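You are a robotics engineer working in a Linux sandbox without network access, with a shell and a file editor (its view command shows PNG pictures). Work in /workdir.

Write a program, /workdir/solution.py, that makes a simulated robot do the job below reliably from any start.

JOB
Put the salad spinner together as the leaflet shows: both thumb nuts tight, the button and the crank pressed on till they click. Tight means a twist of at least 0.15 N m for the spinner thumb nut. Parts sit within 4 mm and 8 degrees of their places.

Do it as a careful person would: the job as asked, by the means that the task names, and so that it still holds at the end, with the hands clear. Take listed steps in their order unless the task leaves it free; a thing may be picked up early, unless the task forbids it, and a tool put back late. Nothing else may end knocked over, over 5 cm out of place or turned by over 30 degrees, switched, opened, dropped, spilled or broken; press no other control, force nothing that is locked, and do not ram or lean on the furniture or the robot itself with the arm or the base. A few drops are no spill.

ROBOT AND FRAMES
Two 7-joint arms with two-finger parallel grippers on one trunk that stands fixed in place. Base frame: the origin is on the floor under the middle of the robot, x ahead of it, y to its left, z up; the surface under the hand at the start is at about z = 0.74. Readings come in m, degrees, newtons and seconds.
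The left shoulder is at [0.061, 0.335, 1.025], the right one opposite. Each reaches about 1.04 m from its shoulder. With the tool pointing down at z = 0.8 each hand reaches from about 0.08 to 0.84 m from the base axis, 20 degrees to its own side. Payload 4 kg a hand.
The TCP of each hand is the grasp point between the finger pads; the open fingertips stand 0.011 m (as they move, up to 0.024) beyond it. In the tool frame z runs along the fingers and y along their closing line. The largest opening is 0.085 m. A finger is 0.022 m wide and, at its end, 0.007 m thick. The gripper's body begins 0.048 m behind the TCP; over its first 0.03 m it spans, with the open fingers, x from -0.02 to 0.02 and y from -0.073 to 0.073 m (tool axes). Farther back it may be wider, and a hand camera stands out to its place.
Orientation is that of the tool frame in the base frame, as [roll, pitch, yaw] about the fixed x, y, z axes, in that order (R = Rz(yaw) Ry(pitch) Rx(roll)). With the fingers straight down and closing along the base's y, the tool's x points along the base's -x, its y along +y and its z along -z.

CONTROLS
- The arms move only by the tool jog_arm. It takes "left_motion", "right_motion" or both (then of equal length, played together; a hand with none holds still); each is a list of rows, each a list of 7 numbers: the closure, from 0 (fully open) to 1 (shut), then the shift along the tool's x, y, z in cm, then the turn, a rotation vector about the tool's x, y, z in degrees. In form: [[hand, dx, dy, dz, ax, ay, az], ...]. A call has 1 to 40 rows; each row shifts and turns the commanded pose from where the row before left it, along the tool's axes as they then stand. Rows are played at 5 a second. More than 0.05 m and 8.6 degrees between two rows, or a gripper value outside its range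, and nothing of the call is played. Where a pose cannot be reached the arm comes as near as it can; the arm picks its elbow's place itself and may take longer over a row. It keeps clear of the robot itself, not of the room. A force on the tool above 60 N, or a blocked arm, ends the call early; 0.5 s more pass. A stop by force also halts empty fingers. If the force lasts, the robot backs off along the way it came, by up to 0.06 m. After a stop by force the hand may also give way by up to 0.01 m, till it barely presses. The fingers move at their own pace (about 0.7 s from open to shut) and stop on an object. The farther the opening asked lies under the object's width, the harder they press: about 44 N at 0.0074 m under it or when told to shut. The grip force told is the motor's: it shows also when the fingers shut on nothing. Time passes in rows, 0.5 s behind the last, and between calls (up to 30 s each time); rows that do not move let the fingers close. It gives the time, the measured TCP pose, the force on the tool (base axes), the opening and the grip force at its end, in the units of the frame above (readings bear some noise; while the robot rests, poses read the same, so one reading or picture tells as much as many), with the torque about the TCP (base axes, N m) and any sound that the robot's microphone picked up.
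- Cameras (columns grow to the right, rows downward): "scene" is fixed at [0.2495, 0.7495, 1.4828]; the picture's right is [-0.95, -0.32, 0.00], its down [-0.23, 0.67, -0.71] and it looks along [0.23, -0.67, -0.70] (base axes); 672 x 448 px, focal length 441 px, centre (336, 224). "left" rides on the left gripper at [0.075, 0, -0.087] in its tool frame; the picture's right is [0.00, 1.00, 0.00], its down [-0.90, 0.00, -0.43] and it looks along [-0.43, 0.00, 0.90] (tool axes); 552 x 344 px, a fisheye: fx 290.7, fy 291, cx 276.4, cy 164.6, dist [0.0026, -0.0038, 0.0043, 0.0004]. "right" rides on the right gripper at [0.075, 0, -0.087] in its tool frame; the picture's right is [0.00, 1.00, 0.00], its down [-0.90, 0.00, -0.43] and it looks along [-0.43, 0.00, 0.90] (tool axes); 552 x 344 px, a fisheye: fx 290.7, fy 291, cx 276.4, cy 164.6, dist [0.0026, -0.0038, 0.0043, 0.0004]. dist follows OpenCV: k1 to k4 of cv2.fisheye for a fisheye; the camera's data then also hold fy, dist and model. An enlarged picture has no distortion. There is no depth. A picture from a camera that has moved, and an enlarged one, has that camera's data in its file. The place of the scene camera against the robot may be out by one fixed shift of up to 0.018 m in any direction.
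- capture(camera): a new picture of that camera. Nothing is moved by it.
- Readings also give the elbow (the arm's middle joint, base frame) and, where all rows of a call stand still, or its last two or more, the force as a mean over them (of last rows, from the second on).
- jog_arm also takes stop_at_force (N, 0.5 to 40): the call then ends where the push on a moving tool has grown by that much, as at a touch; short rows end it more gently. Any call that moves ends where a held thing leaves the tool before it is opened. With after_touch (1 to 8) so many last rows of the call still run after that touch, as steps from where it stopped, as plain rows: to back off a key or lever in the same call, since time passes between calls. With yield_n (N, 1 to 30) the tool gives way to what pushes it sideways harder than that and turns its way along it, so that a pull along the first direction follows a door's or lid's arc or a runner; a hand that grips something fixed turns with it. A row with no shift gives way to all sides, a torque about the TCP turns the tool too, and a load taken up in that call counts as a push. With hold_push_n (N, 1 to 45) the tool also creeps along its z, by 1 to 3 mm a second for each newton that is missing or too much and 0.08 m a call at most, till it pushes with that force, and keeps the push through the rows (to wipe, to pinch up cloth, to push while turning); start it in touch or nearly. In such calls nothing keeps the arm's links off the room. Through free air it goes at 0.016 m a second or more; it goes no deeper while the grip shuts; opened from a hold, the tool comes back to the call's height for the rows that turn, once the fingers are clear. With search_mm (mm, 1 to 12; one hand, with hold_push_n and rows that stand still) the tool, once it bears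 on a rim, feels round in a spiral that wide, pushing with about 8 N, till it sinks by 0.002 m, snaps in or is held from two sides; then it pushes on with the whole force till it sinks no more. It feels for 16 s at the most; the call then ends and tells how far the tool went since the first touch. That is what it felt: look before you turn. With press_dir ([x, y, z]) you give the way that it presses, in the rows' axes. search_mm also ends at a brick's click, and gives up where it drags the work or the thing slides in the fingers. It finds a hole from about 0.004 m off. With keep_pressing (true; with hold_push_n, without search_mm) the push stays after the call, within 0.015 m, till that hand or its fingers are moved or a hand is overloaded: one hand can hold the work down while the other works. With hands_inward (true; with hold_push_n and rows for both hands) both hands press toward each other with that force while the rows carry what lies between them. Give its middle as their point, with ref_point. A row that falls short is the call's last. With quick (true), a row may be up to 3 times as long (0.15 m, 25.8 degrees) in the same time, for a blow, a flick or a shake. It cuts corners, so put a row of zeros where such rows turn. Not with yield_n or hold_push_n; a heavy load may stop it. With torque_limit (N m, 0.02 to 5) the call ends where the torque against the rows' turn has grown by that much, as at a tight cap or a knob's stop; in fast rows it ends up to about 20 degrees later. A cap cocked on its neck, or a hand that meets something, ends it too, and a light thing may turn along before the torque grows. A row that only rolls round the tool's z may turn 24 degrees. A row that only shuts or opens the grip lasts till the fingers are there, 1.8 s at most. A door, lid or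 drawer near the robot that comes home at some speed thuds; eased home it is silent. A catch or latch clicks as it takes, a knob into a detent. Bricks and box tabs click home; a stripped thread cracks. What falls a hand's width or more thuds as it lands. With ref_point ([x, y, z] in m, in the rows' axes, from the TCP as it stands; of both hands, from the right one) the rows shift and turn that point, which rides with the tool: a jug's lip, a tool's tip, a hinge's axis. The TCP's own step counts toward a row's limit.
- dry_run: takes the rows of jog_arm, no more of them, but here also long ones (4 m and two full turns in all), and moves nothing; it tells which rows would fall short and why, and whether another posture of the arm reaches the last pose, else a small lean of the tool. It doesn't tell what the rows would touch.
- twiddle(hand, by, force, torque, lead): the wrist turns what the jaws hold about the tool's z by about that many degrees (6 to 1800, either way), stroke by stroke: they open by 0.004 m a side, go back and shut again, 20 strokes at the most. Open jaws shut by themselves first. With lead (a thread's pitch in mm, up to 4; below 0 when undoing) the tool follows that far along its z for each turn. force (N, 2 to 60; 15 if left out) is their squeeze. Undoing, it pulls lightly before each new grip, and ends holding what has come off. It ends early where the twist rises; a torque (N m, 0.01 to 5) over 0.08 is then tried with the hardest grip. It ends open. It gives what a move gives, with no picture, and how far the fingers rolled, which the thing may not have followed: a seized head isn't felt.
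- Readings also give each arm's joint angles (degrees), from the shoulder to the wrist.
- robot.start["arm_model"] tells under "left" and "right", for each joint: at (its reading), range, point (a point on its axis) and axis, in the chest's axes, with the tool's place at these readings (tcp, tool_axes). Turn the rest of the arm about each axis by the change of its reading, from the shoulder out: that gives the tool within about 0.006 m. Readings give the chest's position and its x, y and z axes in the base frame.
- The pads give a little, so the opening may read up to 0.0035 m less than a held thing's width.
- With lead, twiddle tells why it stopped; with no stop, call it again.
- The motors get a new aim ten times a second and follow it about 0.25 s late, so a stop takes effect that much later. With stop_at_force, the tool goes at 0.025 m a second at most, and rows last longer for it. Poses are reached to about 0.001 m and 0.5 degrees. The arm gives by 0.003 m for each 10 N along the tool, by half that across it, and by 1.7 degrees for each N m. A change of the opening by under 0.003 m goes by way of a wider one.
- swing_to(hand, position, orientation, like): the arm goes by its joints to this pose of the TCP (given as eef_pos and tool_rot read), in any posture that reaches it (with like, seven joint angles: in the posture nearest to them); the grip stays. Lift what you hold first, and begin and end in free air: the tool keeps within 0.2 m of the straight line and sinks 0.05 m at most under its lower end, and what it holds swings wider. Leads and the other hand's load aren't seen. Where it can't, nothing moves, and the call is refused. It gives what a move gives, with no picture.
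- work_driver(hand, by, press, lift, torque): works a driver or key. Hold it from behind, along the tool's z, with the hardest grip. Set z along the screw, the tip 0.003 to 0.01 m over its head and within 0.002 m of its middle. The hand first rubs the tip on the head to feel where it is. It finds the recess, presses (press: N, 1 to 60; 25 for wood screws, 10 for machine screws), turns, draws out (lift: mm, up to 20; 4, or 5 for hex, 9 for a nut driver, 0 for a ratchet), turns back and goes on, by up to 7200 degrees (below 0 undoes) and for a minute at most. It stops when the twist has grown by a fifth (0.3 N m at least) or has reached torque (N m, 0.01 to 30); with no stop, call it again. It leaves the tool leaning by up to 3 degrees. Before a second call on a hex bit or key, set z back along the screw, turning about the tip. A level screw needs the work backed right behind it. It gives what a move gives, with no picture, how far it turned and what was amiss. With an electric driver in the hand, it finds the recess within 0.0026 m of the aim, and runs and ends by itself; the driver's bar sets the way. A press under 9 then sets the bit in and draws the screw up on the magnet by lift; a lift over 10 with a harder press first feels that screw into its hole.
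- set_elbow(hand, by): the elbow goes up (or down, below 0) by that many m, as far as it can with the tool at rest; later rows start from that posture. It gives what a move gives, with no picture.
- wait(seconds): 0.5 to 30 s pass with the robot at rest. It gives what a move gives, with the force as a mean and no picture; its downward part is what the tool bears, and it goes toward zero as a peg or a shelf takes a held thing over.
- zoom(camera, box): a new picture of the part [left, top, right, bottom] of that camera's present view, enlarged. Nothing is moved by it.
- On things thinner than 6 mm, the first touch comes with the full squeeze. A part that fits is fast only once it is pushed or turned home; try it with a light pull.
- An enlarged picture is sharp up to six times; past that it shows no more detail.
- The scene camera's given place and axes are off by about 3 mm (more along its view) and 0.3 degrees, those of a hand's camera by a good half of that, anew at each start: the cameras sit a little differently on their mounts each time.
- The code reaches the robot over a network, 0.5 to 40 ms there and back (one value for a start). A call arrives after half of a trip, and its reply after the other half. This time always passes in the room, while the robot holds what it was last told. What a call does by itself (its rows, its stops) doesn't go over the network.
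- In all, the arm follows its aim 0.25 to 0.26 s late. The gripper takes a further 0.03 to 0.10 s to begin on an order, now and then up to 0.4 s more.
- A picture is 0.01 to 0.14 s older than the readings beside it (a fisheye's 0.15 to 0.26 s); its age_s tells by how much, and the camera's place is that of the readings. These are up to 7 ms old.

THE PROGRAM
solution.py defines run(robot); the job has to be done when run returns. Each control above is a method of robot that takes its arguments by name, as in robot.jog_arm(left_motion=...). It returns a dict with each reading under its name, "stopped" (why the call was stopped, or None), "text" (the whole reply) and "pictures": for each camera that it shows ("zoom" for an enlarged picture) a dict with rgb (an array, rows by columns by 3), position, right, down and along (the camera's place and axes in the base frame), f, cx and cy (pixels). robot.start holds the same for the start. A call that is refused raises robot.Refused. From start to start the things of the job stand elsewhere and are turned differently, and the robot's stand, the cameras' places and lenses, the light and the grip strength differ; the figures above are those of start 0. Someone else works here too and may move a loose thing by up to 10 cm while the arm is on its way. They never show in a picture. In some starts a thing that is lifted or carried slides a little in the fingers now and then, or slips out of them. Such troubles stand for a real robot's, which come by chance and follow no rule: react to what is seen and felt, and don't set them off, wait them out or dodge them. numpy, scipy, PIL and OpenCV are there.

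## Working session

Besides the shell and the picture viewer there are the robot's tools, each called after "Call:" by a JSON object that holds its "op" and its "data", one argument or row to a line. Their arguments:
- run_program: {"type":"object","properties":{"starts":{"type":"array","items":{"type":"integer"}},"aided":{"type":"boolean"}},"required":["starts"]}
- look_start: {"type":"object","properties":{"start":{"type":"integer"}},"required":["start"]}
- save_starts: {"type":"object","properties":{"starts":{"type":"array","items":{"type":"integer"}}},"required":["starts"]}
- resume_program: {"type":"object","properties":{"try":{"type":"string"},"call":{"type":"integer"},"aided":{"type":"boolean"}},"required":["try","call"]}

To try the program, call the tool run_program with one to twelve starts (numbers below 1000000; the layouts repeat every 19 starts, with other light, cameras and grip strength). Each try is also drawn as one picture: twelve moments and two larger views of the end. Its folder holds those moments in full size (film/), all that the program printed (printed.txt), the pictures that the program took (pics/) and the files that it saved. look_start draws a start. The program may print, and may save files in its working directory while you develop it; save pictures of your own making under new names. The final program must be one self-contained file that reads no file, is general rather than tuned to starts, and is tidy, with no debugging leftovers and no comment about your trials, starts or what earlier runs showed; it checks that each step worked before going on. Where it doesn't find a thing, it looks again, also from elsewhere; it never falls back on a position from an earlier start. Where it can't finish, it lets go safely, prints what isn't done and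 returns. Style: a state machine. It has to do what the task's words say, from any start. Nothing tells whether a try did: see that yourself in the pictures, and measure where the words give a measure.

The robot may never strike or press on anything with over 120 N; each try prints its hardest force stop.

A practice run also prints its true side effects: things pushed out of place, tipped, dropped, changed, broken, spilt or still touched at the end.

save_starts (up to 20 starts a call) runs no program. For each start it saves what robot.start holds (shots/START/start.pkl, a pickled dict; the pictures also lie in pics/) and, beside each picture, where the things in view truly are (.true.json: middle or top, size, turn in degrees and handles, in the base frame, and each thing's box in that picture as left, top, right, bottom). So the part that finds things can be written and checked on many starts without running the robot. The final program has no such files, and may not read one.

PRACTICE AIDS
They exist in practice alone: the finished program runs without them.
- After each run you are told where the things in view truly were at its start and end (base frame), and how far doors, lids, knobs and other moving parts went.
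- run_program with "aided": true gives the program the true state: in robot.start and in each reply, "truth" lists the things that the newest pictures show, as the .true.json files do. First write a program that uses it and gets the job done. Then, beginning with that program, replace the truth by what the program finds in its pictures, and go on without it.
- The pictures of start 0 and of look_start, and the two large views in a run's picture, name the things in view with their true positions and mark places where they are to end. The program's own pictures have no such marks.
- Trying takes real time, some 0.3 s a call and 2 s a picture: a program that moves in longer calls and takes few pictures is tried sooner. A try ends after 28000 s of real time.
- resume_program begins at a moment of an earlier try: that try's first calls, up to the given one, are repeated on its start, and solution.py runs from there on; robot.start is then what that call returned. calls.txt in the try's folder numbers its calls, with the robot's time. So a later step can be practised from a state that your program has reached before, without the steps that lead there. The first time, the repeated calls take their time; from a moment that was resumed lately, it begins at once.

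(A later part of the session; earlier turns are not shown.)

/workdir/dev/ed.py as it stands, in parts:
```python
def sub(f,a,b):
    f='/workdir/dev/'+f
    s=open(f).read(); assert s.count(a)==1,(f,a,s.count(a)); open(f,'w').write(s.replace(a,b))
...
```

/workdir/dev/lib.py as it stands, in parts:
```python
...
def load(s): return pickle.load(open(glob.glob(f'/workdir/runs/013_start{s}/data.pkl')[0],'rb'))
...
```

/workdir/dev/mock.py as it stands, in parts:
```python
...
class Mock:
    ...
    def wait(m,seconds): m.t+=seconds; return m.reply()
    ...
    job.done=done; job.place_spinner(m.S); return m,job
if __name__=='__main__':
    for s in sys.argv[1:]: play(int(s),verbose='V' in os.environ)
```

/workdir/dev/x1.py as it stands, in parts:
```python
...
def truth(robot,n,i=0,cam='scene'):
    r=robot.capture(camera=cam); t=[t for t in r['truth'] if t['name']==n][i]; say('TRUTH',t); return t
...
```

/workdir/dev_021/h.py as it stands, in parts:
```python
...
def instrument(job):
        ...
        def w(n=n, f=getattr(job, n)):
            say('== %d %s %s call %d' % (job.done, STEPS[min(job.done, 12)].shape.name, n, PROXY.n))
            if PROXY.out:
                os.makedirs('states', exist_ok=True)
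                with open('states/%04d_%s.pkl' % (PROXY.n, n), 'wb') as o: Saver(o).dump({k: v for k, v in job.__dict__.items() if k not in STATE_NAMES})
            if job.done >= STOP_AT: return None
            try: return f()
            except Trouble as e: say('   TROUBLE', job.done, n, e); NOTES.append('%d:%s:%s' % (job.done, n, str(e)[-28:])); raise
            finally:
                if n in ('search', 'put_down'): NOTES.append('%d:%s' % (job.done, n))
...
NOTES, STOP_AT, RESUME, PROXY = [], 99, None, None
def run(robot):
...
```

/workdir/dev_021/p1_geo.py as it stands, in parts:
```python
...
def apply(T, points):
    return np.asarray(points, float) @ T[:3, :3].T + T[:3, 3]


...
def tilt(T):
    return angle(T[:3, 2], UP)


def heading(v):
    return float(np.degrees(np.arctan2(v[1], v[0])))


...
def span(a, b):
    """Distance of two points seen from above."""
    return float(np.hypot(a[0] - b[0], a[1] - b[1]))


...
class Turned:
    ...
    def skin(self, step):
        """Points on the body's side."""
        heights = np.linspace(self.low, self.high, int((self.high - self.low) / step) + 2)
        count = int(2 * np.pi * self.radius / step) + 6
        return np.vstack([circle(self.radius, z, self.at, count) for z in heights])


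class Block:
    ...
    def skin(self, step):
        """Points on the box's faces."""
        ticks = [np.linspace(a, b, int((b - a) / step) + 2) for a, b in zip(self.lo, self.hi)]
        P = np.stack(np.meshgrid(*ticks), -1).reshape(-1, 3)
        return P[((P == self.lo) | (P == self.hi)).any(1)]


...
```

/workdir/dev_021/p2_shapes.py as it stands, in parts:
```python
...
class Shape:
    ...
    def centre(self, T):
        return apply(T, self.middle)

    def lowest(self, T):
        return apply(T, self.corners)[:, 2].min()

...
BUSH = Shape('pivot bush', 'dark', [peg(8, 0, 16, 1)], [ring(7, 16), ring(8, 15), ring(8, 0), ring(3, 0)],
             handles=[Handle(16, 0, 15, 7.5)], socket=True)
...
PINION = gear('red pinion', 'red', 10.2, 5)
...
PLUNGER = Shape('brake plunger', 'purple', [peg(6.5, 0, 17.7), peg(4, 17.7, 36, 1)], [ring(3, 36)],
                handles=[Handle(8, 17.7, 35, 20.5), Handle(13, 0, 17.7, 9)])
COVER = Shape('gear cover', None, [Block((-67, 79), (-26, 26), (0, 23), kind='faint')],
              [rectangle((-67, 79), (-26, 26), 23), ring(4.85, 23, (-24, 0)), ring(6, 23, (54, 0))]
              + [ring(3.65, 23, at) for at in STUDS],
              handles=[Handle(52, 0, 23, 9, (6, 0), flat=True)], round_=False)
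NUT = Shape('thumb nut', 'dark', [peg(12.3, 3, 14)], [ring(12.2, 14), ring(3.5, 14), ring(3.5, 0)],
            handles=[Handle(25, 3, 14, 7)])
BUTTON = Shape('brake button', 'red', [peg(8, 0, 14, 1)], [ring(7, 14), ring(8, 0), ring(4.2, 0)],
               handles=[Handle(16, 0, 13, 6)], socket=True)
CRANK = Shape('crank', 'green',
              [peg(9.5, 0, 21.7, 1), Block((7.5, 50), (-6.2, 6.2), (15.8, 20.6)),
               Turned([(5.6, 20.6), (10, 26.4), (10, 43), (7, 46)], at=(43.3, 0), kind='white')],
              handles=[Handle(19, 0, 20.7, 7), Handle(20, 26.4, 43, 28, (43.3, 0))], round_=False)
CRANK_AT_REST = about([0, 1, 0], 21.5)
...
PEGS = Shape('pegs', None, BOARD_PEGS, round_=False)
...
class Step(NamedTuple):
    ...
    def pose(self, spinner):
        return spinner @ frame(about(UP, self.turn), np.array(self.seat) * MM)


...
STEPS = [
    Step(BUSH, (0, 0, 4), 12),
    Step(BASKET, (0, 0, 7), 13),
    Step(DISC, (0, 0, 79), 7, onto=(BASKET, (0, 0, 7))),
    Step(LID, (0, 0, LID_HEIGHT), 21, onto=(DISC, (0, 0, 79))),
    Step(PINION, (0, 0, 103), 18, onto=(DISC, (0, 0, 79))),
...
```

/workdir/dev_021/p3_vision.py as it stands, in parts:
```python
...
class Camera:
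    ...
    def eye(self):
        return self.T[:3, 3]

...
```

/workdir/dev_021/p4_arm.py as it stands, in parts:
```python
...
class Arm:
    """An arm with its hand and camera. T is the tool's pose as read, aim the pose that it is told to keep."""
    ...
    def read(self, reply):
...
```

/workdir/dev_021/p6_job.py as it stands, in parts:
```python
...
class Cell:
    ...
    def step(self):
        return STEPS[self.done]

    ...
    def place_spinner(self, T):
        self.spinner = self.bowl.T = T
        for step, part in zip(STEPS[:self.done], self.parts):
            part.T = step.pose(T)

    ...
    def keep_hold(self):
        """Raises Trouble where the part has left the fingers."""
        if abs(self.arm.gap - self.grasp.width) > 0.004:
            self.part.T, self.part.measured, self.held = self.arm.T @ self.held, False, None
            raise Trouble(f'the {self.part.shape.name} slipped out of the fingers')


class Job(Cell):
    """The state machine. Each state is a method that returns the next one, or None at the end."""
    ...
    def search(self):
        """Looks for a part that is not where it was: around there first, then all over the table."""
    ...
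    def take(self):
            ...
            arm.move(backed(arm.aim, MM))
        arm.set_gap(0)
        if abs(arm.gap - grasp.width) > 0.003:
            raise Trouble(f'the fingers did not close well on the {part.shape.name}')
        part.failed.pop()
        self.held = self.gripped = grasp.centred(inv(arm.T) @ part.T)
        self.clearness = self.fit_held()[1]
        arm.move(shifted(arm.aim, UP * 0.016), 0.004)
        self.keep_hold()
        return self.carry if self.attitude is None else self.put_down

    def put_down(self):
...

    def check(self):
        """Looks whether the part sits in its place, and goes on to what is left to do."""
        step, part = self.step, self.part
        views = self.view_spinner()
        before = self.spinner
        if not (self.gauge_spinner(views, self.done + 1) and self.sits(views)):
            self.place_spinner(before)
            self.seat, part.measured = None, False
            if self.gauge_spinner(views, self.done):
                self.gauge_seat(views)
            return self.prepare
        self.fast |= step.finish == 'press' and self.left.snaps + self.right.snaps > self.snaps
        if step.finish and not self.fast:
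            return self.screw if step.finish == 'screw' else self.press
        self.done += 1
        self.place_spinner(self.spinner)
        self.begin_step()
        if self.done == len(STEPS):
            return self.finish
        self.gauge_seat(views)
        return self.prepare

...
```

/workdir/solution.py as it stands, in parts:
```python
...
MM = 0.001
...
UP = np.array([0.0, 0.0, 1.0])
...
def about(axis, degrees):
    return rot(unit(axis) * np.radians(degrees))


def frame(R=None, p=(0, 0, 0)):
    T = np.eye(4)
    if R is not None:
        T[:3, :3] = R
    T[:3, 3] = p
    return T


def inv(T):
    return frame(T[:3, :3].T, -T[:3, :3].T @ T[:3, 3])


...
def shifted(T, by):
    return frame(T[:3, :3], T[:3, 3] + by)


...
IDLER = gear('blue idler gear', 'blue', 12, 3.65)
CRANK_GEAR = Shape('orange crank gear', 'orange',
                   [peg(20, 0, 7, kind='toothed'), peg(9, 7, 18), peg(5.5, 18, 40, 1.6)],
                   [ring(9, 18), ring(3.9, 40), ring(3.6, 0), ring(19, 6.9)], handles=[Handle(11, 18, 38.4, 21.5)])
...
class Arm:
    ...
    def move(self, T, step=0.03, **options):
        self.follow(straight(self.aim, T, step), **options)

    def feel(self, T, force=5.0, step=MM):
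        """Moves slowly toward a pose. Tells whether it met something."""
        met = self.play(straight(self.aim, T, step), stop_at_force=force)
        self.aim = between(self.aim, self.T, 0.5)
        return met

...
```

```bash
cd /workdir/dev; cat > torq.py <<'EOF'
import sys,glob,re
for d in sorted(glob.glob(f'/workdir/runs/{sys.argv[1]}_*')):
    out=[]; st=None; last=None; snaps=[]; fmax=0; n0=0
    for l in open(d+'/log.txt'):
        if l.startswith('=='):
            if st and 'screw' in st: out.append('%s(%d calls)'%(last,int(l.split()[-1])-n0))
            st=l; n0=int(l.split()[-1])
        m=re.search(r' l wait.*Mz(\S+) gap\S+/(\d+)N',l)
        if m and 'screw' in st: last=m[1]+'/'+m[2]+'N'
        if 'snap' in l: snaps.append(st.split()[1]+st.split()[-3])
        m=re.search(r'F \[([^]]*)\]',l)
        if m: fmax=max(fmax,sum(float(x)**2 for x in m[1].split())**.5)
        m=re.search(r'heard: (\w+)',l)
        if m and m[1]!='snap': snaps.append(st.split()[1]+':'+m[1])
    print(d.split('/')[-1],*out,snaps,'Fmax %.0f'%fmax)
EOF
python3 torq.py 021
```

```text
021_start100 0.30/33N(100 calls) 0.31/33N(118 calls) ['11press', '12fit'] Fmax 5
021_start101 0.28/27N(105 calls) 0.25/27N(117 calls) ['11press', '12fit'] Fmax 5
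021_start102 0.37/42N(104 calls) 0.28/42N(116 calls) ['11press', '12fit'] Fmax 5
021_start103 0.25/28N(120 calls) 0.28/28N(150 calls) ['11press', '12fit'] Fmax 5
021_start104 0.24/20N(175 calls) 0.22/20N(245 calls) ['11fit', '12fit'] Fmax 4
021_start105 0.39/37N(106 calls) 0.32/37N(119 calls) ['11press', '12fit'] Fmax 7
021_start106 0.29/21N(127 calls) 0.22/20N(197 calls) ['11fit', '12fit'] Fmax 5
021_start107 0.32/37N(100 calls) 0.47/37N(121 calls) ['11press', '12fit'] Fmax 4
021_start108 0.28/35N(95 calls) 0.28/35N(105 calls) ['11press', '12fit'] Fmax 5
021_start109 0.35/30N(107 calls) 0.39/30N(129 calls) ['11press', '12fit'] Fmax 5
021_start3 0.32/42N(105 calls) 0.33/43N(116 calls) ['11press', '12fit'] Fmax 5
021_start30 0.26/23N(120 calls) 0.29/24N(132 calls) ['11press', '12fit'] Fmax 6
```

```bash
cd /workdir/dev; ./seg 021_start108 '== 4 red pinion fit' '== 6 orange crank gear prepare' | grep -v 'after_slide' | cut -c1-125 | awk 'NR>62' | grep 'STOP\|==\|\] q\|TROUB\|measure\|plan' | sed 's/gap.*STOP/STOP/' | cut -c1-110
```

```text
 #327 414s r jog_24 s5.0 [478.4 -100.3 893.8] yaw-119.5 [-8.6 5.3] F [0.7 -0.7 0.5] STOP7 the force on the too
 #330 420s r jog_25 s5.0 [477.9 -102.4 884.1] yaw-119.6 [-9. 5.4] F [-0.6 -0.4 -0.2] STOP17 the force on the t
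 #333 425s r jog_24 s5.0 [478. -103. 884.1] yaw-119.5 [-8.6 5.2] F [-0.1 -0.4 0.8] STOP16 the force on the too
 #336 430s r jog_24 s5.0 [479.1 -103. 891.4] yaw-119.5 [-8.6 5.2] F [0.9 -0.5 -0.7] STOP9 the force on the too
 [fit_held] q0.93 blue idler gear c[480.8 -100.9 885.7] foot877.0 tilt0.2 yaw80.6 
 [take_aim] q0.87 bare lid c[479.1 -78.4 861.1] foot833.1 tilt0.0 yaw-90.4 
 #344 438s r jog_25 s5.0 [480.7 -101.8 892.7] yaw-119.5 [-8.6 5.2] F [0.8 -0.9 0.6] STOP9 the force on the too
 #347 442s r jog_25 s5.0 [480.1 -101.2 892.7] yaw-119.6 [-9.1 4.8] F [0.7 0.3 -0.4] STOP8 the force on the too
 #350 445s r jog_24 s5.0 [479.4 -99.9 894.1] yaw-119.5 [-8.6 5.2] F [0.8 -0.7 0.2] STOP7 the force on the tool
 #353 448s r jog_25 s5.0 [477.5 -99.8 893.9] yaw-119.5 [-8.6 5.2] F [-0.5 -1.2 1.2] STOP7 the force on the too
 #356 452s r jog_25 s5.0 [476.7 -100.6 893.7] yaw-119.6 [-9.1 5.3] F [-0.3 -0.5 -0.1] STOP7 the force on the t
 #359 455s r jog_25 s5.0 [475.9 -102.7 892.8] yaw-119.6 [-8.5 5.2] F [0.3 0.2 -0.2] STOP8 the force on the too
 #362 461s r jog_24 s5.0 [476.5 -103.8 883.9] yaw-119.6 [-8.5 5.2] F [0.4 0.3 0.8] STOP17 the force on the too
 #365 466s r jog_24 s5.0 [477.5 -104.5 884.] yaw-119.6 [-9. 5.2] F [-0.4 0. 0.3] STOP15 the force on the tool 
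 #368 471s r jog_25 s5.0 [478.3 -104.2 891.5] yaw-119.5 [-8.5 5.3] F [-0.4 0.6 0.2] STOP9 the force on the too
 #371 475s r jog_24 s5.0 [480.2 -104.5 892.7] yaw-119.6 [-9. 5.2] F [0.7 0.2 1.] STOP8 the force on the tool 
 TROUBLE 5 fit the blue idler gear does not go into its place
== 5 blue idler gear recover call 372
== 5 blue idler gear put_down call 372
 plan_putting_down blue idler gear c[535.9 -240.5 756.9] foot748.2 tilt0.0 yaw80.0
 #376 487s r jog_26 s4 [535.4 -240.6 781.9] yaw-120.3 [-8.6 5.1] F [0. -0.2 0.1] STOP22 the force on the tool 
== 5 blue idler gear prepare call 378
 [gauge_spinner] q0.84 bare lid c[479. -79.6 861.1] foot833.1 tilt0.0 yaw-90.6 
 [gauge_spinner] q0.84 bare lid c[479. -79.6 861.1] foot833.1 tilt0.0 yaw-90.6 
== 5 blue idler gear find call 387
 measure[examine] q0.87 blue idler gear c[536.7 -238.2 757.] foot748.3 tilt0.0 yaw-40.2 
 plan_fitting ('w', 0.015, 'gap', 0.028999999999999998, 'tcp', array([-4.5, -5.4, 33.4]), 'lean 0', 'slant 0')
== 5 blue idler gear take call 393
 [take] q0.88 blue idler gear c[536.7 -237.9 756.5] foot747.9 tilt1.1 yaw-40.1 
 [fit_held] q0.90 blue idler gear c[536.3 -237.4 755.8] foot747.2 tilt0.9 yaw-40.0 
== 5 blue idler gear carry call 404
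== 5 blue idler gear fit call 408
 [fit_held] q0.91 blue idler gear c[478.4 -102.2 885.2] foot876.5 tilt0.5 yaw9.3 
 [take_aim] q0.85 bare lid c[478.7 -79.7 861.3] foot833.3 tilt0.0 yaw-90.9 
 #415 537s r jog_24 s5.0 [475.6 -107.2 883.9] yaw-120.9 [0.6 0.2] F [0.6 0.3 0.2] STOP16 the force on the tool
 [fit_held] q0.92 blue idler gear c[478.5 -100.8 884.9] foot876.3 tilt0.2 yaw9.3 
 [take_aim] q0.86 bare lid c[478.5 -79.6 861.1] foot833.1 tilt0.0 yaw-90.9 
 #423 547s r jog_24 s5.0 [475.7 -106.7 884.1] yaw-120.9 [0.2 0.3] F [1. 0.2 0.4] STOP16 the force on the tool 
 #426 551s r jog_24 s5.0 [476. -107.3 890.8] yaw-120.9 [0.6 0.2] F [0.8 -0.4 0.4] STOP9 the force on the tool 
 #429 555s r jog_25 s5.0 [476.3 -106.4 891.] yaw-120.9 [0.1 0.2] F [-0.2 -0.2 0.5] STOP9 the force on the tool
 #432 560s r jog_25 s5.0 [476. -106.6 891.] yaw-120.9 [0.2 0.5] F [-0.4 -1.2 1.1] STOP10 the force on the tool
 #435 565s r jog_24 s5.0 [473.8 -106.8 883.7] yaw-120.9 [0.7 0.4] F [0. -1.2 0.4] STOP16 the force on the tool
 #438 572s r jog_25 s5.0 [475.1 -108.1 876.9] yaw-120.9 [0.3 0.4] F [0.5 0.3 -0.5] STOP22 the force on the too
== 5 blue idler gear check call 440
 [gauge_spinner] q0.82 bare lid c[478.3 -80.2 860.6] foot832.6 tilt0.0 yaw-90.7 
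 [gauge_spinner] q0.82 bare lid c[478.3 -80.2 860.6] foot832.6 tilt0.0 yaw-90.7 
 [sits] q0.72 blue idler gear c[477.8 -102.3 850.8] foot842.2 tilt0.1 yaw-90.5 
== 6 orange crank gear prepare call 449
```

```bash
cd /workdir/dev; cat > pecks.py <<'EOF'
import sys,glob,re,collections
tot=collections.Counter()
for d in sorted(sum((glob.glob(f'/workdir/runs/{a}_*') for a in sys.argv[1:]),[])):
    try: L=open(d+'/log.txt').read().split('\n== ')
    except FileNotFoundError: continue
    for seg in L:
        h=seg.split('\n')[0].split()
        if len(h)>3 and h[-3]=='fit':
            z=[float(m.split()[-1]) for m in re.findall(r'stop=5.0 \[([^]]*)\].*stopped in row',seg)]; tot[h[0]]+=1
            if len(z)>1: print(d.split('/')[-1],h[0],[round(a-min(z)) for a in z],'TROUBLE' in seg)
print(tot)
EOF
python3 pecks.py 01[4-9] 02*
```

```text
015_start0 0 [10, 0] False
015_start0 5 [7, 7, 14, 14, 17, 14, 0] False
015_start0 6 [15, 15, 15, 15, 15, 13, 13, 15, 15, 15, 15, 15, 15, 6, 0] False
015_start0 7 [6, 0] False
015_start2 1 [9, 14, 14, 14, 14, 14, 10, 0] False
015_start2 6 [15, 14, 15, 15, 15, 14, 0] False
015_start2 7 [6, 0] False
015_start2 10 [5, 5, 0] False
015_start3 1 [0, 2, 2, 2, 2, 2, 2, 1] False
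015_start3 6 [15, 15, 15, 15, 15, 14, 0] False
015_start7 0 [10, 10, 12, 0] False
015_start7 6 [14, 14, 14, 16, 0] False
018_start0 0 [10, 10, 11, 0] False
019_start12 0 [10, 10, 0] False
019_start12 5 [16, 16, 14, 0] False
019_start13 5 [7, 7, 14, 15, 14, 7, 7, 7, 16, 16, 17, 17, 16, 16, 16, 0] False
019_start13 9 [4, 0] False
019_start13 10 [5, 0] False
019_start18 7 [2, 2, 2, 2, 2, 2, 2, 2, 2, 2, 2, 2, 2, 2, 2, 0, 1, 1] True
019_start3 3 [4, 0] False
019_start3 7 [8, 8, 0] False
019_start5 1 [0, 0] False
019_start5 6 [14, 0] False
019_start6 0 [10, 10, 10, 0] False
019_start7 0 [10, 0] False
019_start7 7 [6, 0] False
019_start8 0 [11, 11, 0] False
020_start1 0 [10, 0] False
020_start1 5 [14, 7, 14, 14, 14, 7, 0] False
020_start1 7 [5, 0] False
020_start19 9 [5, 0] False
020_start28 5 [7, 15, 15, 17, 15, 7, 0] False
020_start33 3 [4, 0] False
020_start36 0 [10, 10, 0] False
020_start36 9 [5, 0] False
020_start36 12 [14, 11, 14, 14, 0] False
021_start100 7 [6, 5, 6, 7, 5, 0] False
021_start101 0 [10, 10, 0] False
021_start101 1 [10, 0] False
021_start101 7 [6, 6, 6, 6, 0] False
021_start102 7 [6, 0] False
021_start102 9 [4, 5, 0] False
021_start102 10 [5, 0] False
021_start103 0 [10, 0] False
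021_start103 7 [6, 0] False
021_start104 0 [10, 10, 10, 10, 0] False
021_start104 6 [14, 0] False
021_start104 7 [6, 0] False
021_start105 3 [3, 0] False
021_start105 7 [6, 0] False
021_start106 3 [2, 0] False
021_start107 5 [7, 7, 14, 14, 7, 0] False
021_start107 7 [6, 0] False
021_start108 5 [0, 0, 8, 8, 10, 0, 0, 8, 9, 9, 10, 10, 10, 9, 0, 0, 8, 9] True
021_start108 5 [7, 7, 14, 14, 14, 7, 0] False
021_start108 7 [7, 6, 7, 8, 7, 6, 0] False
021_start3 0 [10, 10, 10, 0] False
021_start3 6 [6, 7, 0] False
021_start30 10 [4, 0] False
Counter({'1': 39, '0': 38, '5': 36, '2': 35, '3': 35, '4': 35, '6': 35, '7': 34, '8': 33, '9': 33, '10': 32, '11': 32, '12': 32})
```

```bash
cd /workdir/dev; cat > _e.py <<'EOF'
from ed import *
sub('p6_job.py','''            self.keep_hold()
            above = (arm.T[2, 3] - goal[2, 3]) / MM
''','''            if step.shape in (IDLER, CRANK_GEAR):
                self.mesh(goal)
            self.keep_hold()
            above = (arm.T[2, 3] - goal[2, 3]) / MM
''')
sub('p6_job.py','''    def check(self):
''','''    def mesh(self, goal):
        """Where the held gear stands on the teeth of its neighbour, turns it to and fro till it sinks."""
        for twist in (4, -4, 8, -8):
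            above = (self.arm.T - goal)[2, 3]
            if 0.004 < above < 0.01:
                turned = goal @ self.held @ frame(about(UP, twist)) @ inv(self.held)
                self.arm.move(shifted(turned, UP * (above + 0.002)))
                self.arm.feel(shifted(turned, UP * -0.005))

    def check(self):
''')
EOF
python3 _e.py; rm _e.py; cat build.sh; cat > /tmp/hx.py <<'EOF'
RESUME='/workdir/runs/021_start108/states/0303_fit.pkl'; STOP_AT=6
EOF
cat h.py /tmp/hx.py > /tmp/hh.py; ./build.sh /tmp/hh.py; tail -3 ../solution.py; sed -n 301,305p ../runs/021_start108/calls.txt | cut -c1-150
```

```text
#!/bin/bash
cd /workdir/dev; cat p[0-9]*.py "$@" > ../solution.py; python3 -m py_compile ../solution.py
    except Exception: say(traceback.format_exc()); print(traceback.format_exc()[-400:])
    print('done', job.done, 'calls', PROXY.n, 'cpu %.0f' % time.process_time(), *NOTES)
RESUME='/workdir/runs/021_start108/states/0303_fit.pkl'; STOP_AT=6
301 379.8 s jog_arm
302 381.7 s jog_arm
303 383.8 s jog_arm
304 384.8 s wait
305 384.8 s zoom
```

Call:
{"op": "resume_program", "data": {
  "try": "021_start108",
  "call": 303,
  "aided": true
}}

```text
start 108: the program ran to its end; ended at 409 s after 22 calls; force stops 0; side effects: none; picture: runs/022_start108/film.png
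truly, at the start (base frame, m): spinner bowl middle [0.48, -0.077, 0.79], turned -4.0 degrees; pivot bush middle [0.642, 0.169, 0.756], turned -29.0 degrees; spinner basket middle [0.616, 0.336, 0.787], turned -50.0 degrees; drive disc middle [0.445, 0.139, 0.769], turned -90.0 degrees; spinner lid middle [0.581, -0.295, 0.771], turned -90.0 degrees; red pinion middle [0.511, -0.478, 0.756], turned -112.0 degrees; blue idler gear middle [0.338, -0.449, 0.748], turned -144.0 degrees; orange crank gear middle [0.652, -0.423, 0.768], turned -150.0 degrees; brake plunger middle [0.368, -0.526, 0.746], turned 3.0 degrees; gear cover middle [0.455, -0.321, 0.759], turned -90.0 degrees; spinner thumb nut middle [0.383, 0.271, 0.755], turned -41.0 degrees; spinner thumb nut middle [0.638, 0.082, 0.755], turned -63.0 degrees; brake button middle [0.431, 0.346, 0.755], turned 18.0 degrees; spinner crank middle [0.575, -0.523, 0.75], turned 171.0 degrees; white salad spinner board middle [0.521, 0.205, 0.744], turned -90.0 degrees; grey salad spinner board middle [0.521, -0.345, 0.752], turned -90.0 degrees
truly, at the end (base frame, m): spinner bowl middle [0.48, -0.078, 0.79], turned -4.0 degrees; pivot bush middle [0.48, -0.078, 0.752], turned -50.0 degrees; spinner basket middle [0.48, -0.078, 0.786], turned -92.0 degrees; drive disc middle [0.48, -0.079, 0.84], turned -100.0 degrees; spinner lid middle [0.48, -0.078, 0.856], turned -90.0 degrees; red pinion middle [0.48, -0.078, 0.851], turned 18.0 degrees; blue idler gear middle [0.48, -0.1, 0.851], turned -62.0 degrees; orange crank gear middle [0.652, -0.423, 0.768], turned -150.0 degrees; brake plunger middle [0.368, -0.526, 0.746], turned 3.0 degrees; gear cover middle [0.455, -0.321, 0.759], turned -90.0 degrees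; spinner thumb nut middle [0.383, 0.271, 0.755], turned -41.0 degrees; spinner thumb nut middle [0.638, 0.082, 0.755], turned -63.0 degrees; brake button middle [0.431, 0.346, 0.755], turned 18.0 degrees; spinner crank middle [0.575, -0.523, 0.75], turned 171.0 degrees; white salad spinner board middle [0.521, 0.205, 0.744], turned -90.0 degrees; salad spinner leaflet middle [0.873, -0.034, 0.873], turned -85.0 degrees
done 6 calls 325 cpu 2
```

```bash
cd /workdir/dev; ./seg 022_start108 '== 5 blue idler gear fit' '== 5 blue idler gear check' | cut -c1-150
```

```text
== 5 blue idler gear fit call 303
 [fit_held] q0.93 blue idler gear c[479. -100.4 885.8] foot877.1 tilt0.4 yaw80.5 | err [-1. -0.4 0.] tt 1 yaw -58.0
 [take_aim] q0.86 bare lid c[479.4 -78. 860.9] foot832.9 tilt0.0 yaw-89.7 | err [-0.6 -0. 9.9] tt 0 yaw -90.0
 #307 386s r jog_1 [478.3 -103. 911.5] yaw-119.5 [-8.6 5.3] F [0. -0.8 -0.3] gap15.2/35N 
 #308 387s r jog_4 s5.0 [478.2 -102.1 901.8] yaw-119.5 [-8.7 5.4] F [0.4 0. 0.6] gap15.2/35N 
 #309 388s r jog_3 s5.0 [478.6 -102.9 896.2] yaw-119.5 [-8.6 5.3] F [0. 0. 0.6] gap15.2/35N 
 #310 392s r jog_24 s5.0 [478.9 -102. 883.8] yaw-119.6 [-8.5 5.2] F [-0.1 0.9 0.3] gap15.2/35N STOP16 the force on the tool 
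 #311 393s r jog_1 [478.4 -102.6 886.2] yaw-115.8 [-9.3 4.6] F [-1.3 -0.3 0.2] gap15.2/34N 
 #312 394s r jog_14 s5.0 [478.8 -102.6 884.] yaw-115.9 [-9.3 4.7] F [0. 1. 1.2] gap15.2/34N STOP6 the force on the tool 
 #313 395s r jog_1 [478.1 -102.5 886.] yaw-123.4 [-8.2 5.8] F [-0.6 0.6 -0.6] gap15.2/35N 
 #314 398s r jog_14 s5.0 [478.2 -102.6 876.9] yaw-123.3 [-8.2 5.7] F [-0.4 0.1 -0.4] gap15.2/35N STOP12 the force on the tool 
 #315 400s r jog_1 [478.2 -102.6 876.9] yaw-123.3 [-8.2 5.7] F [-0.1 -0.2 1.4] gap23.2/0N 
 #316 401s r jog_3 [480.6 -97.7 911.3] yaw-123.3 [-8.2 5.7] F [-1.1 0.1 0.2] gap23.2/0N 
== 5 blue idler gear check call 316
```

```bash
cd /workdir; python3 - <<'EOF'
import json,glob,os
def lay(s):
    tr={}
    for f in glob.glob(f'shots/{s}/pics/*.true.json'):
        for t in json.load(open(f))['things']: tr[t['name']]=[round(x,3) for x in t['centre'][:2]]
    return tr
S=sorted(int(os.path.basename(d)) for d in glob.glob('shots/*'))
for r in range(19):
    ss=[s for s in S if s%19==r]; L=[lay(s) for s in ss]
    print(r,ss,[sum(abs(l[k][0]-L[0][k][0])+abs(l[k][1]-L[0][k][1])>.004 for k in l if k in L[0] and 'nut' not in k) for l in L])
EOF
```

```text
0 [0, 1007, 1026] [0, 0, 0]
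1 [1, 1008, 1027] [0, 0, 0]
2 [2, 1009, 1028] [0, 0, 0]
3 [3, 1010, 1029] [0, 0, 0]
4 [4, 1011, 1030] [0, 0, 0]
5 [5, 1012, 1031] [0, 0, 0]
6 [6, 1013, 1032] [0, 0, 0]
7 [7, 1014, 1033] [0, 0, 0]
8 [8, 1015, 1034] [0, 0, 0]
9 [9, 1016, 1035] [0, 0, 0]
10 [10, 1017, 1036] [0, 0, 0]
11 [11, 1018, 1037] [0, 0, 0]
12 [12, 1000, 1019, 1038] [0, 0, 0, 0]
13 [13, 1001, 1020, 1039] [0, 0, 0, 0]
14 [14, 1002, 1021] [0, 0, 0]
15 [15, 1003, 1022] [0, 0, 0]
16 [16, 1004, 1023] [0, 0, 0]
17 [17, 1005, 1024] [0, 0, 0]
18 [18, 1006, 1025] [0, 0, 0]
```

```bash
cd /workdir/dev; cat > /tmp/f1.py <<'EOF'
from mock import *
import collections
D=collections.defaultdict(list)
for s in range(19):
    m=Mock(s); B=sorted(m.boards,key=lambda b:b.T[1,3]); o=B[0].T[:3,3]
    for t in m.things:
        P=apply(t.T,t.shape.corners)[:,:2]
        gap=min(np.linalg.norm(P[:,None]-apply(u.T,u.shape.corners)[None,:,:2],axis=2).min() for u in m.things if u is not t)
        D[t.shape.name].append((*(t.centre-o)[:2]*1e3,gap*1e3,tilt(t.T)))
    D['origin'].append((*o[:2]*1e3,0,0))
for k,v in D.items():
    v=np.array(v); print(k,'x',v[:,0].min().round(),v[:,0].max().round(),'y',v[:,1].min().round(),v[:,1].max().round(),'gap',np.sort(v[:,2])[:4].round(),'tilts',sorted(int(a) for a in v[:,3] if a>3))
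EOF
./py /tmp/f1.py; sed -n 30,41p mock.py | cut -c1-240
```

```text
bowl x -87.0 73.0 y 254.0 282.0 gap [30. 35. 35. 38.] tilts []
pivot bush x -191.0 180.0 y 364.0 812.0 gap [16. 19. 25. 37.] tilts [88, 88, 89]
basket x -70.0 165.0 y 580.0 738.0 gap [36. 44. 45. 49.] tilts [4, 5, 8]
drive disc x -122.0 -51.0 y 458.0 526.0 gap [16. 18. 25. 34.] tilts []
lid x 2.0 70.0 y 19.0 51.0 gap [22. 22. 22. 22.] tilts []
red pinion x -170.0 137.0 y -257.0 386.0 gap [21. 30. 30. 32.] tilts [29, 31]
blue idler gear x -190.0 125.0 y -268.0 310.0 gap [18. 23. 28. 28.] tilts [33, 33]
orange crank gear x -182.0 131.0 y -208.0 322.0 gap [11. 17. 23. 27.] tilts [13, 19]
brake plunger x -194.0 124.0 y -270.0 210.0 gap [ 1. 23. 38. 44.] tilts [89, 89, 89]
gear cover x -137.0 57.0 y -179.0 121.0 gap [18. 22. 22. 22.] tilts [5, 7, 7, 9]
thumb nut x -189.0 148.0 y 223.0 818.0 gap [19. 28. 33. 35.] tilts [41, 45]
brake button x -152.0 152.0 y 350.0 773.0 gap [18. 32. 33. 34.] tilts []
crank x -164.0 138.0 y -234.0 146.0 gap [ 1. 11. 17. 21.] tilts [20, 21, 21, 22, 22, 22, 22, 22, 22, 22, 24, 32, 32, 32, 89, 89, 90, 90, 91]
origin x 414.0 570.0 y -395.0 -145.0 gap [0. 0. 0. 0.] tilts []
        for n,T in layout(s):
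            if 'board' in n: m.boards.append(Thing(BOARD,T)); m.boards[-1].grey='grey' in n
            else: m.things.append(Thing(NAMES[n],T))
        m.pegs=[Thing(PEGS,b.T) for b in m.boards if b.grey]
        m.A={k:Arm(m,k) for k in ('left','right')}; m.hold={k:None for k in m.A}; m.inn=[]; m.warned=set()
        m.bowl=[t for t in m.things if t.shape is BOWL][0]; m.S=frame(about(UP,-90),m.bowl.T[:3,3]); m.screw=0; m.heard=''
        m.err={k:frame(rot(m.rng.normal(0,.002,3)),m.rng.normal(0,.001,3)) for k in m.A}
        for a in m.A.values(): a.Mz=0
    def reply(m,stopped=None):
        r=dict(stopped=stopped,text=m.heard,time=m.t); m.heard=''; m.calls+=1
        for k,a in m.A.items():
            r.update({k+'_eef_pos':a.T[:3,3].copy(),k+'_tool_rot':Rotation.from_matrix(a.T[:3,:3]).as_euler('xyz',degrees=True),k+'_finger_gap':a.gap,k+'_force':[0,0,0],k+'_moment':[0,0,a.Mz],k+'_joint angles':(a.senses*[(p:=a.posture(a.T))
```

```bash
cd /workdir/dev; sed -n '42,44p;54,108p' mock.py | cut -c1-220; grep -n "^def play" -A12 mock.py | cut -c1-200
```

```text
        return r
    def warn(m,*a):
        k=(m.job.done,)+a[:2]
    def fingers(m,k,gap):
        a=m.A[k]
        if m.hold[k] and gap>a.gap:
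            t=m.hold[k][0]; m.hold[k]=None; a.Mz=0
            if t not in m.inn:
                h,ok=m.support(t,t.T)
                if h>.004: m.warn('released high',t.shape.name,h)
                if ok:
                    st=STEPS[len(m.inn)]
                    if t.shape is LID: m.S=frame(levelled(LID,t.T)[:3,:3],m.S[:3,3])
                    t.T=shifted(st.pose(m.S),UP*st.rest*MM); m.inn.append(t); m.screw=0
                elif tilt(t.T)<30 and t.shape is not CRANK: t.T=levelled(t.shape,t.T); t.T=shifted(t.T,-UP*m.support(t,t.T)[0])
        if not m.hold[k] and gap<a.gap:
            for t in m.things[::-1]:
                for h in t.shape.handles:
                    Q=apply(inv(a.T)@t.T,[[*(np.array(h.at)*MM),z*MM] for z in np.linspace(h.low,h.high,12)]); w=h.width*MM
                    if gap<w<a.gap and not m.hold[k] and ((abs(Q[:,0])<(.07 if h.flat else .011))&(abs(Q[:,1])<(a.gap-w)/2+.001)&(Q[:,2]<(.08 if h.flat else reach_of_tips(w)))&(Q[:,2]>-.02)).sum()>2:
                        m.hold[k]=[t,Grasp(None,h,w,0).centred(inv(a.T)@t.T)]; a.gap=w
        if not m.hold[k]: a.gap=gap
    def jog_arm(m,left_motion=None,right_motion=None,stop_at_force=None,torque_limit=None):
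        k='left' if left_motion else 'right'; a=m.A[k]; rows=left_motion or right_motion; m.t+=.5
        assert 0<len(rows)<=40
        for r in rows:
            roll=np.hypot(r[4],r[5])<.01
            assert np.linalg.norm(r[1:4])<=5 and np.linalg.norm(r[4:])<=(24 if roll else 8.6),r
        for r in rows:
            m.t+=max(.2,np.linalg.norm(r[1:4])/2.5 if stop_at_force else 0); m.fingers(k,.085*(1-r[0]))
            T=a.T@frame(rot(np.radians(r[4:])),np.array(r[1:4])/100); stop=None; H=m.hold[k]
            for e in list(m.events):
                if e(m,k,T): m.events.remove(e)
            H=m.hold[k]
            if H and H[0] not in m.inn:
                h,_=m.support(H[0],T@H[1])
                if h<0 and T[2,3]<a.T[2,3]-1e-5:
                    if not stop_at_force or h<-.006: m.warn('load rams',H[0].shape.name,h)
                    else: T=shifted(T,-UP*h); stop='force'
                H[0].T=T@H[1]
            elif H and H[0].shape is NUT:
                m.screw+=r[6]; H[0].T[2,3]=m.S[2,3]+(133-min(m.screw,2160)/360)*MM; a.Mz=np.clip((m.screw-2200)/190,0,1)*.19+max(0,m.screw-2390)*.1+m.rng.normal(0,.03)
                if torque_limit and a.Mz>torque_limit: stop='torque'
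                if a.Mz>.5: m.warn('torque',0,a.Mz)
            elif a.gap==0 and stop_at_force and len(m.inn)>11:
                t=m.inn[-1]; h=T[2,3]-.024-t.T[2,3]-t.shape.bodies[0].high
                if h<0 and span(T[:,3],t.T[:,3])<.005:
                    if stop_at_force>12: m.heard='heard: snap'; t.T=STEPS[len(m.inn)-1].pose(m.S)
                    T=shifted(T,-UP*h); stop='force'
            a.T=T
            if a.effort(T)>15: m.warn('effort',k,round(a.effort(T)),np.round(a.posture(T)[2:]),m.state)
            P=apply(T,hand_skin(round(a.gap,3),round(a.gap,3))[0])
            if P[:,2].min()<.93:
                if P[:,2].min()<.74: m.warn('table',k,P[:,2].min(),m.state)
                for t in m.things+m.boards+m.pegs:
                    if not(H and t is H[0]) and span(t.centre,T[:,3])<.3:
                        d=min(s.distance(apply(inv(t.T),P[P[:,2]<.93])).min() for s in t.shape.solids)
                        if d<-.0003: m.warn('hand hits',t.shape.name,round(d*1e3,1),m.state)
151:def play(s,events=(),verbose=False):
152-    m=Mock(s,events); job=m.job=Job(m); t0=time.time(); trace=[]
153-    for n in 'survey prepare find search take put_down carry fit check press screw recover finish give_up'.split():
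154-        def wrap_(n=n,f=getattr(job,n)):
155-            m.state=n; t1=time.time(); d=job.done
156-            try: return f()
157-            except Trouble as e: print('   TROUBLE',job.done,n,e); raise
158-            finally:
159-                if n not in('prepare','find','take','carry','fit','check','press','screw') or time.time()-t1>12: trace.append(f'{d}:{n}({time.time()-t1:.0f})')
160-                if verbose: print(d,n,'%.1f'%(time.time()-t1),flush=True)
161-        setattr(job,n,wrap_)
162-    job.run(); print(s,'done',job.done,'sim %.0f s'%m.t,'calls',m.calls,'pics',m.pics,'cpu %.0f'%(time.time()-t0),*trace,flush=True); return m
163-def jump(s,done):
```

```bash
cd /workdir/dev; sed -i 's/for h in t.shape.handles:/for h in sorted(t.shape.handles,key=lambda h:-h.width):/' mock.py; cat > fuzz.py <<'EOF'
"""Planner fuzz: random layouts, vision replaced by the truth."""
from mock import *
import lib
class V: pass
Arm.look=lambda self,*a: V()
lib.best_fit=lambda shape,starts,*a,**k:(.9,starts[-1] if len(starts)==2 else starts[0]); lib.agreement=lambda *a:(0,); lib.upside_down=lambda *a:False
def scatter(m,rng,gap):
    B=sorted(m.boards,key=lambda b:b.T[1,3]); o=B[0].T[:3,3]; placed=[t for t in m.things if not t.shape.small and t.shape is not COVER]+m.pegs
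    def pts(t): return np.vstack([apply(t.T,s.skin(.004))[:,:2] for s in t.shape.solids])
    from scipy.spatial import cKDTree
    for t in sorted(m.things,key=lambda t:t.shape.small):
        if t in placed: continue
        if t.shape is COVER and rng.random()<.4: placed.append(t); continue
        tree=cKDTree(np.vstack([pts(u) for u in placed])); left=t.shape in(BUSH,NUT,BUTTON)
        for _ in range(5000):
            P=o+np.r_[rng.uniform(-.195,.17),rng.uniform(.22,.82) if left else rng.uniform(-.27,.38),0]
            if t.shape is COVER: P=o+np.r_[rng.uniform(-.15,.1),rng.uniform(-.2,.15),0]
            u=rng.random(); R=np.eye(3)
            if t.shape is CRANK: R=CRANK_AT_REST if u<.65 else about([1,0,0],rng.choice([-90,90]))
            elif t.shape in(BUSH,PLUNGER,BUTTON) and u<(.15 if t.shape is BUTTON else .3): R=about([0,1,0],90)
            elif t.shape.small and u<.04: R=about([0,1,0],{PINION:100,IDLER:108,CRANK_GEAR:112,NUT:90}.get(t.shape,90))
            elif t.shape in (PINION,IDLER,BUSH,BUTTON) and u>.96: R=about([0,1,0],180)
            R=about(UP,rng.uniform(0,360))@R; t.T=frame(R,P-R@t.shape.middle); Q=pts(t)
            on=[(abs(apply(inv(b.T),np.c_[Q,Q[:,0]*0+.74])[:,:2])<[.15,.16]).all(1) for b in m.boards]
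            if any(x.any() and not x.all() for x in on) and t.shape.small: continue
            t.T=shifted(t.T,UP*(.74+.008*any(x.any() for x in on)-t.shape.lowest(t.T)))
            if tree.query(Q)[0].min()>gap: break
        placed.append(t)
def trial(seed,verbose=False):
    rng=np.random.default_rng(seed); m=Mock(seed%19); scatter(m,rng,.012); job=m.job=Job(m); t0=time.time(); notes=[]
    def measure(shape,T,views):
        L=[t for t in m.things if t.shape is shape and span(t.centre,shape.centre(T))<.012]
        return (.9,L[0].T.copy()) if L else (0,T)
    lib.measure=measure
    def warn(*a):
        k=(job.done,)+a[:2]
        if k not in m.warned and not(a[0]=='effort' and job.done==0 and m.state=='prepare'): m.warned.add(k); notes.append('\n     W%d %s'%(job.done,' '.join(map(str,a))))
    m.warn=warn
    def survey():
        pool=list(m.things); job.boards=m.boards+m.pegs
        for st,p in zip(STEPS,job.parts):
            t=[t for t in pool if t.shape is st.shape][0]; pool.remove(t); p.T=t.T.copy()
        job.place_spinner(m.S); return job.prepare
    def screw(): job.fast=True; t=m.inn[-1]; t.T=job.step.pose(m.S); return job.check
    job.survey,job.screw=survey,screw; job.sits=lambda v:len(m.inn)>job.done
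    for n in 'survey prepare find search take put_down carry fit check press screw recover finish give_up'.split():
        def wrap_(n=n,f=getattr(job,n)):
            m.state=n; p=job.parts[min(job.done,12)]
            if verbose: print(job.done,n,p.T is not None and (p.centre*1e3,round(tilt(p.T)),round(heading(p.T[:,2]))),flush=True)
            if n=='finish': return None
            if n=='give_up': notes.append('GIVEUP %s %s t%d'%(p.shape.name,p.centre*1e3,tilt(p.T))); return None
            try: return f()
            except Trouble as e:
                x='%d:%s:%s'%(job.done,n,str(e)[-30:])
                if x not in notes: notes.append(x)
                raise
            finally:
                if n=='put_down': notes.append('%d:p%d'%(job.done,tilt(p.T)))
        setattr(job,n,wrap_)
    job.run(); print(seed,'done',job.done,'%.0fs'%(time.time()-t0),*notes,flush=True); return m,job
if __name__=='__main__':
    lib.TROUBLES_PER_STEP=5
    for s in range(int(sys.argv[1]),int(sys.argv[2])): trial(s,'V' in os.environ)
EOF
(timeout 560 python3 fuzz.py 0 30 > /tmp/o0.txt 2>&1 &  timeout 560 python3 fuzz.py 30 60 > /tmp/o1.txt 2>&1; wait); cat /tmp/o0.txt /tmp/o1.txt | cut -c1-200
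```

```text
0 done 4 46s 0:p24 4:find: cannot be reached where it is GIVEUP red pinion [420.2 -47.2 748.7] t0
1 done 13 13s
2 done 0 9s 0:find: cannot be reached where it is GIVEUP pivot bush [516.  412.4 756. ] t89
3 done 0 15s 0:find: cannot be reached where it is GIVEUP pivot bush [434.1 262.4 756. ] t89
4 done 6 160s 6:find: cannot be reached where it is GIVEUP orange crank gear [393.8 -24.1 760. ] t0
5 done 4 18s 0:p179 0:p94 0:p24 4:find: cannot be reached where it is GIVEUP red pinion [ 361.6 -282.3  756.7] t179
6 done 13 15s 12:p21
7 done 9 75s 
     W1 load hits thumb nut -1.5 fit 9:find: cannot be reached where it is GIVEUP thumb nut [467.7 -96.  747. ] t0
8 done 7 14s 7:find: cannot be reached where it is GIVEUP brake plunger [588.8 -22.3 746.5] t89
9 done 4 6s 4:find: cannot be reached where it is GIVEUP red pinion [343.9 -96.6 749.8] t99
10 done 13 9s
11 done 13 11s 0:p0
12 done 13 11s 0:p24 12:p21 
     W12 effort right 15 [ 67.  57. 141. -86.  59. 315.] find
13 done 9 24s 0:p179 0:p94 0:p94 0:p12 9:find: cannot be reached where it is GIVEUP thumb nut [500.4 -50.2 747. ] t0
14 done 0 3s 0:find: cannot be reached where it is GIVEUP pivot bush [565.2 -72.1 748. ] t89
15 done 4 15s 0:p179 0:p94 0:p24 4:find: cannot be reached where it is GIVEUP red pinion [540.7  13.9 748.7] t179
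16 done 13 16s
17 done 13 16s 7:p89 7:p12
18 done 0 5s 0:find: cannot be reached where it is GIVEUP pivot bush [487.9 143.5 748. ] t89
19 done 13 15s 0:p89 0:p0
20 done 13 16s 
     W0 hand hits bowl -1.0 take 7:p12
21 done 5 10s 0:p89 0:p0 
     W1 load hits brake plunger -1.1 fit 5:find: cannot be reached where it is GIVEUP blue idler gear [391.6 182.8 751. ] t107
22 done 13 10s
23 done 11 26s 0:p179 0:p94 0:p12 11:find: cannot be reached where it is GIVEUP brake button [440.6 -15.9 747. ] t179
30 done 13 24s 
     W0 hand hits bowl -0.8 take
31 done 4 67s 
     W1 load hits red pinion -1.3 fit 4:find: cannot be reached where it is GIVEUP red pinion [376.   -3.7 748.7] t0
32 done 13 23s 7:p89 7:p12 11:p179 11:p179 11:p94 11:p12
33 done 4 50s 4:find: cannot be reached where it is GIVEUP red pinion [427.2  17.  748.7] t0
34 done 4 6s 4:find: cannot be reached where it is GIVEUP red pinion [341.2  49.5 748.7] t179
35 done 13 14s 7:p89 7:p12
36 done 13 8s
37 done 7 187s 7:find: cannot be reached where it is GIVEUP brake plunger [480.7  54.  758. ] t0
38 done 13 11s 7:p12
39 done 13 22s 0:p0 4:p12 11:p89 11:p12 12:p21 
     W12 effort right 16 [ 6. 50. 64.  6. 78. 25.] take
40 done 13 23s 0:p0 12:p89 12:p21
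41 done 13 17s 7:p89 7:p12
42 done 7 25s 0:p179 
     W0 effort left 17 [-39.  83.  33.  38. 112. 321.] put_down 0:p94 0:p12 
     W1 load hits brake plunger -1.6 fit 6:p94 6:p0 7:find: cannot be reached where it is GIVEUP brake plunger [452.   -6.2 746.5] t89
43 done 5 65s 
     W1 load hits blue idler gear -1.3 fit 5:find: cannot be reached where it is GIVEUP blue idler gear [453.5   8.1 748.7] t0
```

```bash
cd /workdir/dev; python3 - <<'EOF'
s=open('fuzz.py').read()
s=s.replace("            if tree.query(Q)[0].min()>gap: break","            if tree.query(Q)[0].min()>gap and all(cv2.pointPolygonTest(cv2.convexHull(np.float32(apply(u.T,u.shape.corners)[:,:2])),tuple(P[:2]),False)<0 for u in placed if u.shape is not PEGS): break")
s=s.replace("notes.append('GIVEUP %s %s t%d'%(p.shape.name,p.centre*1e3,tilt(p.T)))","notes.append('GIVEUP %s %s t%d h%d near %s'%(p.shape.name,p.centre*1e3,tilt(p.T),heading(p.T[:,2]),near(m,p)))")
s=s.replace("def trial(","""def near(m,p):
    P=apply(p.T,p.shape.corners); out=[]
    for u in m.things+m.pegs:
        Q=np.vstack([apply(u.T,s.skin(.004)) for s in u.shape.solids]); D=np.linalg.norm(P[:,None,:2]-Q[None,:,:2],axis=2)
        if span(u.centre,p.centre)>.003 and D.min()<.07 and u not in m.inn: out.append('%s %d@%d'%(u.shape.name[-6:],D.min()*1e3,heading(Q[D.min(0).argmin()]-p.centre)))
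    return out
def trial(""")
open('fuzz.py','w').write(s)
EOF
(timeout 560 python3 fuzz.py 0 30 > /tmp/o0.txt 2>&1 &  timeout 560 python3 fuzz.py 30 60 > /tmp/o1.txt 2>&1; wait); cat /tmp/o0.txt /tmp/o1.txt | grep -c 'done'; cat /tmp/o0.txt /tmp/o1.txt | grep -v 'done 13' | cut -c1-220
```

```text
60
2 done 0 7s 0:find: cannot be reached where it is GIVEUP pivot bush [516.  412.4 756. ] t89 h155 near ['basket 21@43', 'e disc 54@-150']
5 done 4 15s 0:p179 0:p94 0:p24 4:find: cannot be reached where it is GIVEUP red pinion [ 361.6 -282.3  756.7] t179 h-36 near ['pegs 27@111']
8 done 7 17s 7:find: cannot be reached where it is GIVEUP brake plunger [588.8 -22.3 746.5] t89 h135 near ['bowl 23@-104']
9 done 4 8s 4:find: cannot be reached where it is GIVEUP red pinion [343.9 -96.6 749.8] t99 h135 near ['bowl 36@27']
     W12 effort right 15 [ 67.  57. 141. -86.  59. 315.] find
14 done 0 4s 0:find: cannot be reached where it is GIVEUP pivot bush [565.2 -72.1 748. ] t89 h-9 near ['bowl 14@138']
18 done 0 5s 0:find: cannot be reached where it is GIVEUP pivot bush [487.9 143.5 748. ] t89 h-10 near ['bowl 39@-116', 'pinion 52@-31']
     W0 effort left 21 [-32.  83.  34.  36. 114. 322.] put_down 0:p94 0:p12 7:p12
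21 done 5 10s 0:p89 0:p0 5:find: cannot be reached where it is GIVEUP blue idler gear [391.6 182.8 751. ] t107 h4 near ['bowl 26@-25']
28 done 0 4s 0:find: cannot be reached where it is GIVEUP pivot bush [524.6 415.  748. ] t89 h-13 near ['basket 19@-61']
30 done 5 15s 0:p89 0:p0 5:find: cannot be reached where it is GIVEUP blue idler gear [ 444.1 -503.7  748.7] t179 h156 near []
34 done 4 6s 4:find: cannot be reached where it is GIVEUP red pinion [341.2  49.5 748.7] t179 h-32 near ['button 13@-8', 'crank 48@41']
     W12 effort right 16 [ 6. 50. 64.  6. 78. 25.] take
     W0 effort left 17 [-39.  83.  33.  38. 112. 321.] put_down 0:p94 0:p12 6:p94 6:p0 9:p12 11:p89 11:p12 
     W11 effort left 15 [-35.  83.  34.  44. 112. 316.] find 12:p21
     W11 effort left 22 [-41.  83.  36.  38. 114. 323.] put_down 11:p12 12:p89 12:p21
47 done 4 8s 4:find: cannot be reached where it is GIVEUP red pinion [ 407.8 -333.7  756.7] t179 h-18 near ['pegs 51@-62']
49 done 5 15s 0:p179 
     W0 effort left 18 [-42.  83.  35.  36. 113. 323.] put_down 0:p94 0:p24 5:find: cannot be reached where it is GIVEUP blue idler gear [277.5 -51.6 751. ] t107 h-53 near ['bowl 43@4']
     W0 effort left 16 [-39.  83.  40.  41. 112. 324.] put_down 0:p0 7:p89 7:p12 12:p89 12:p21
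     W4 effort right 17 [ 35.  84.  32. -43. 112.  43.] put_down 4:p12 7:p89 7:p12
```

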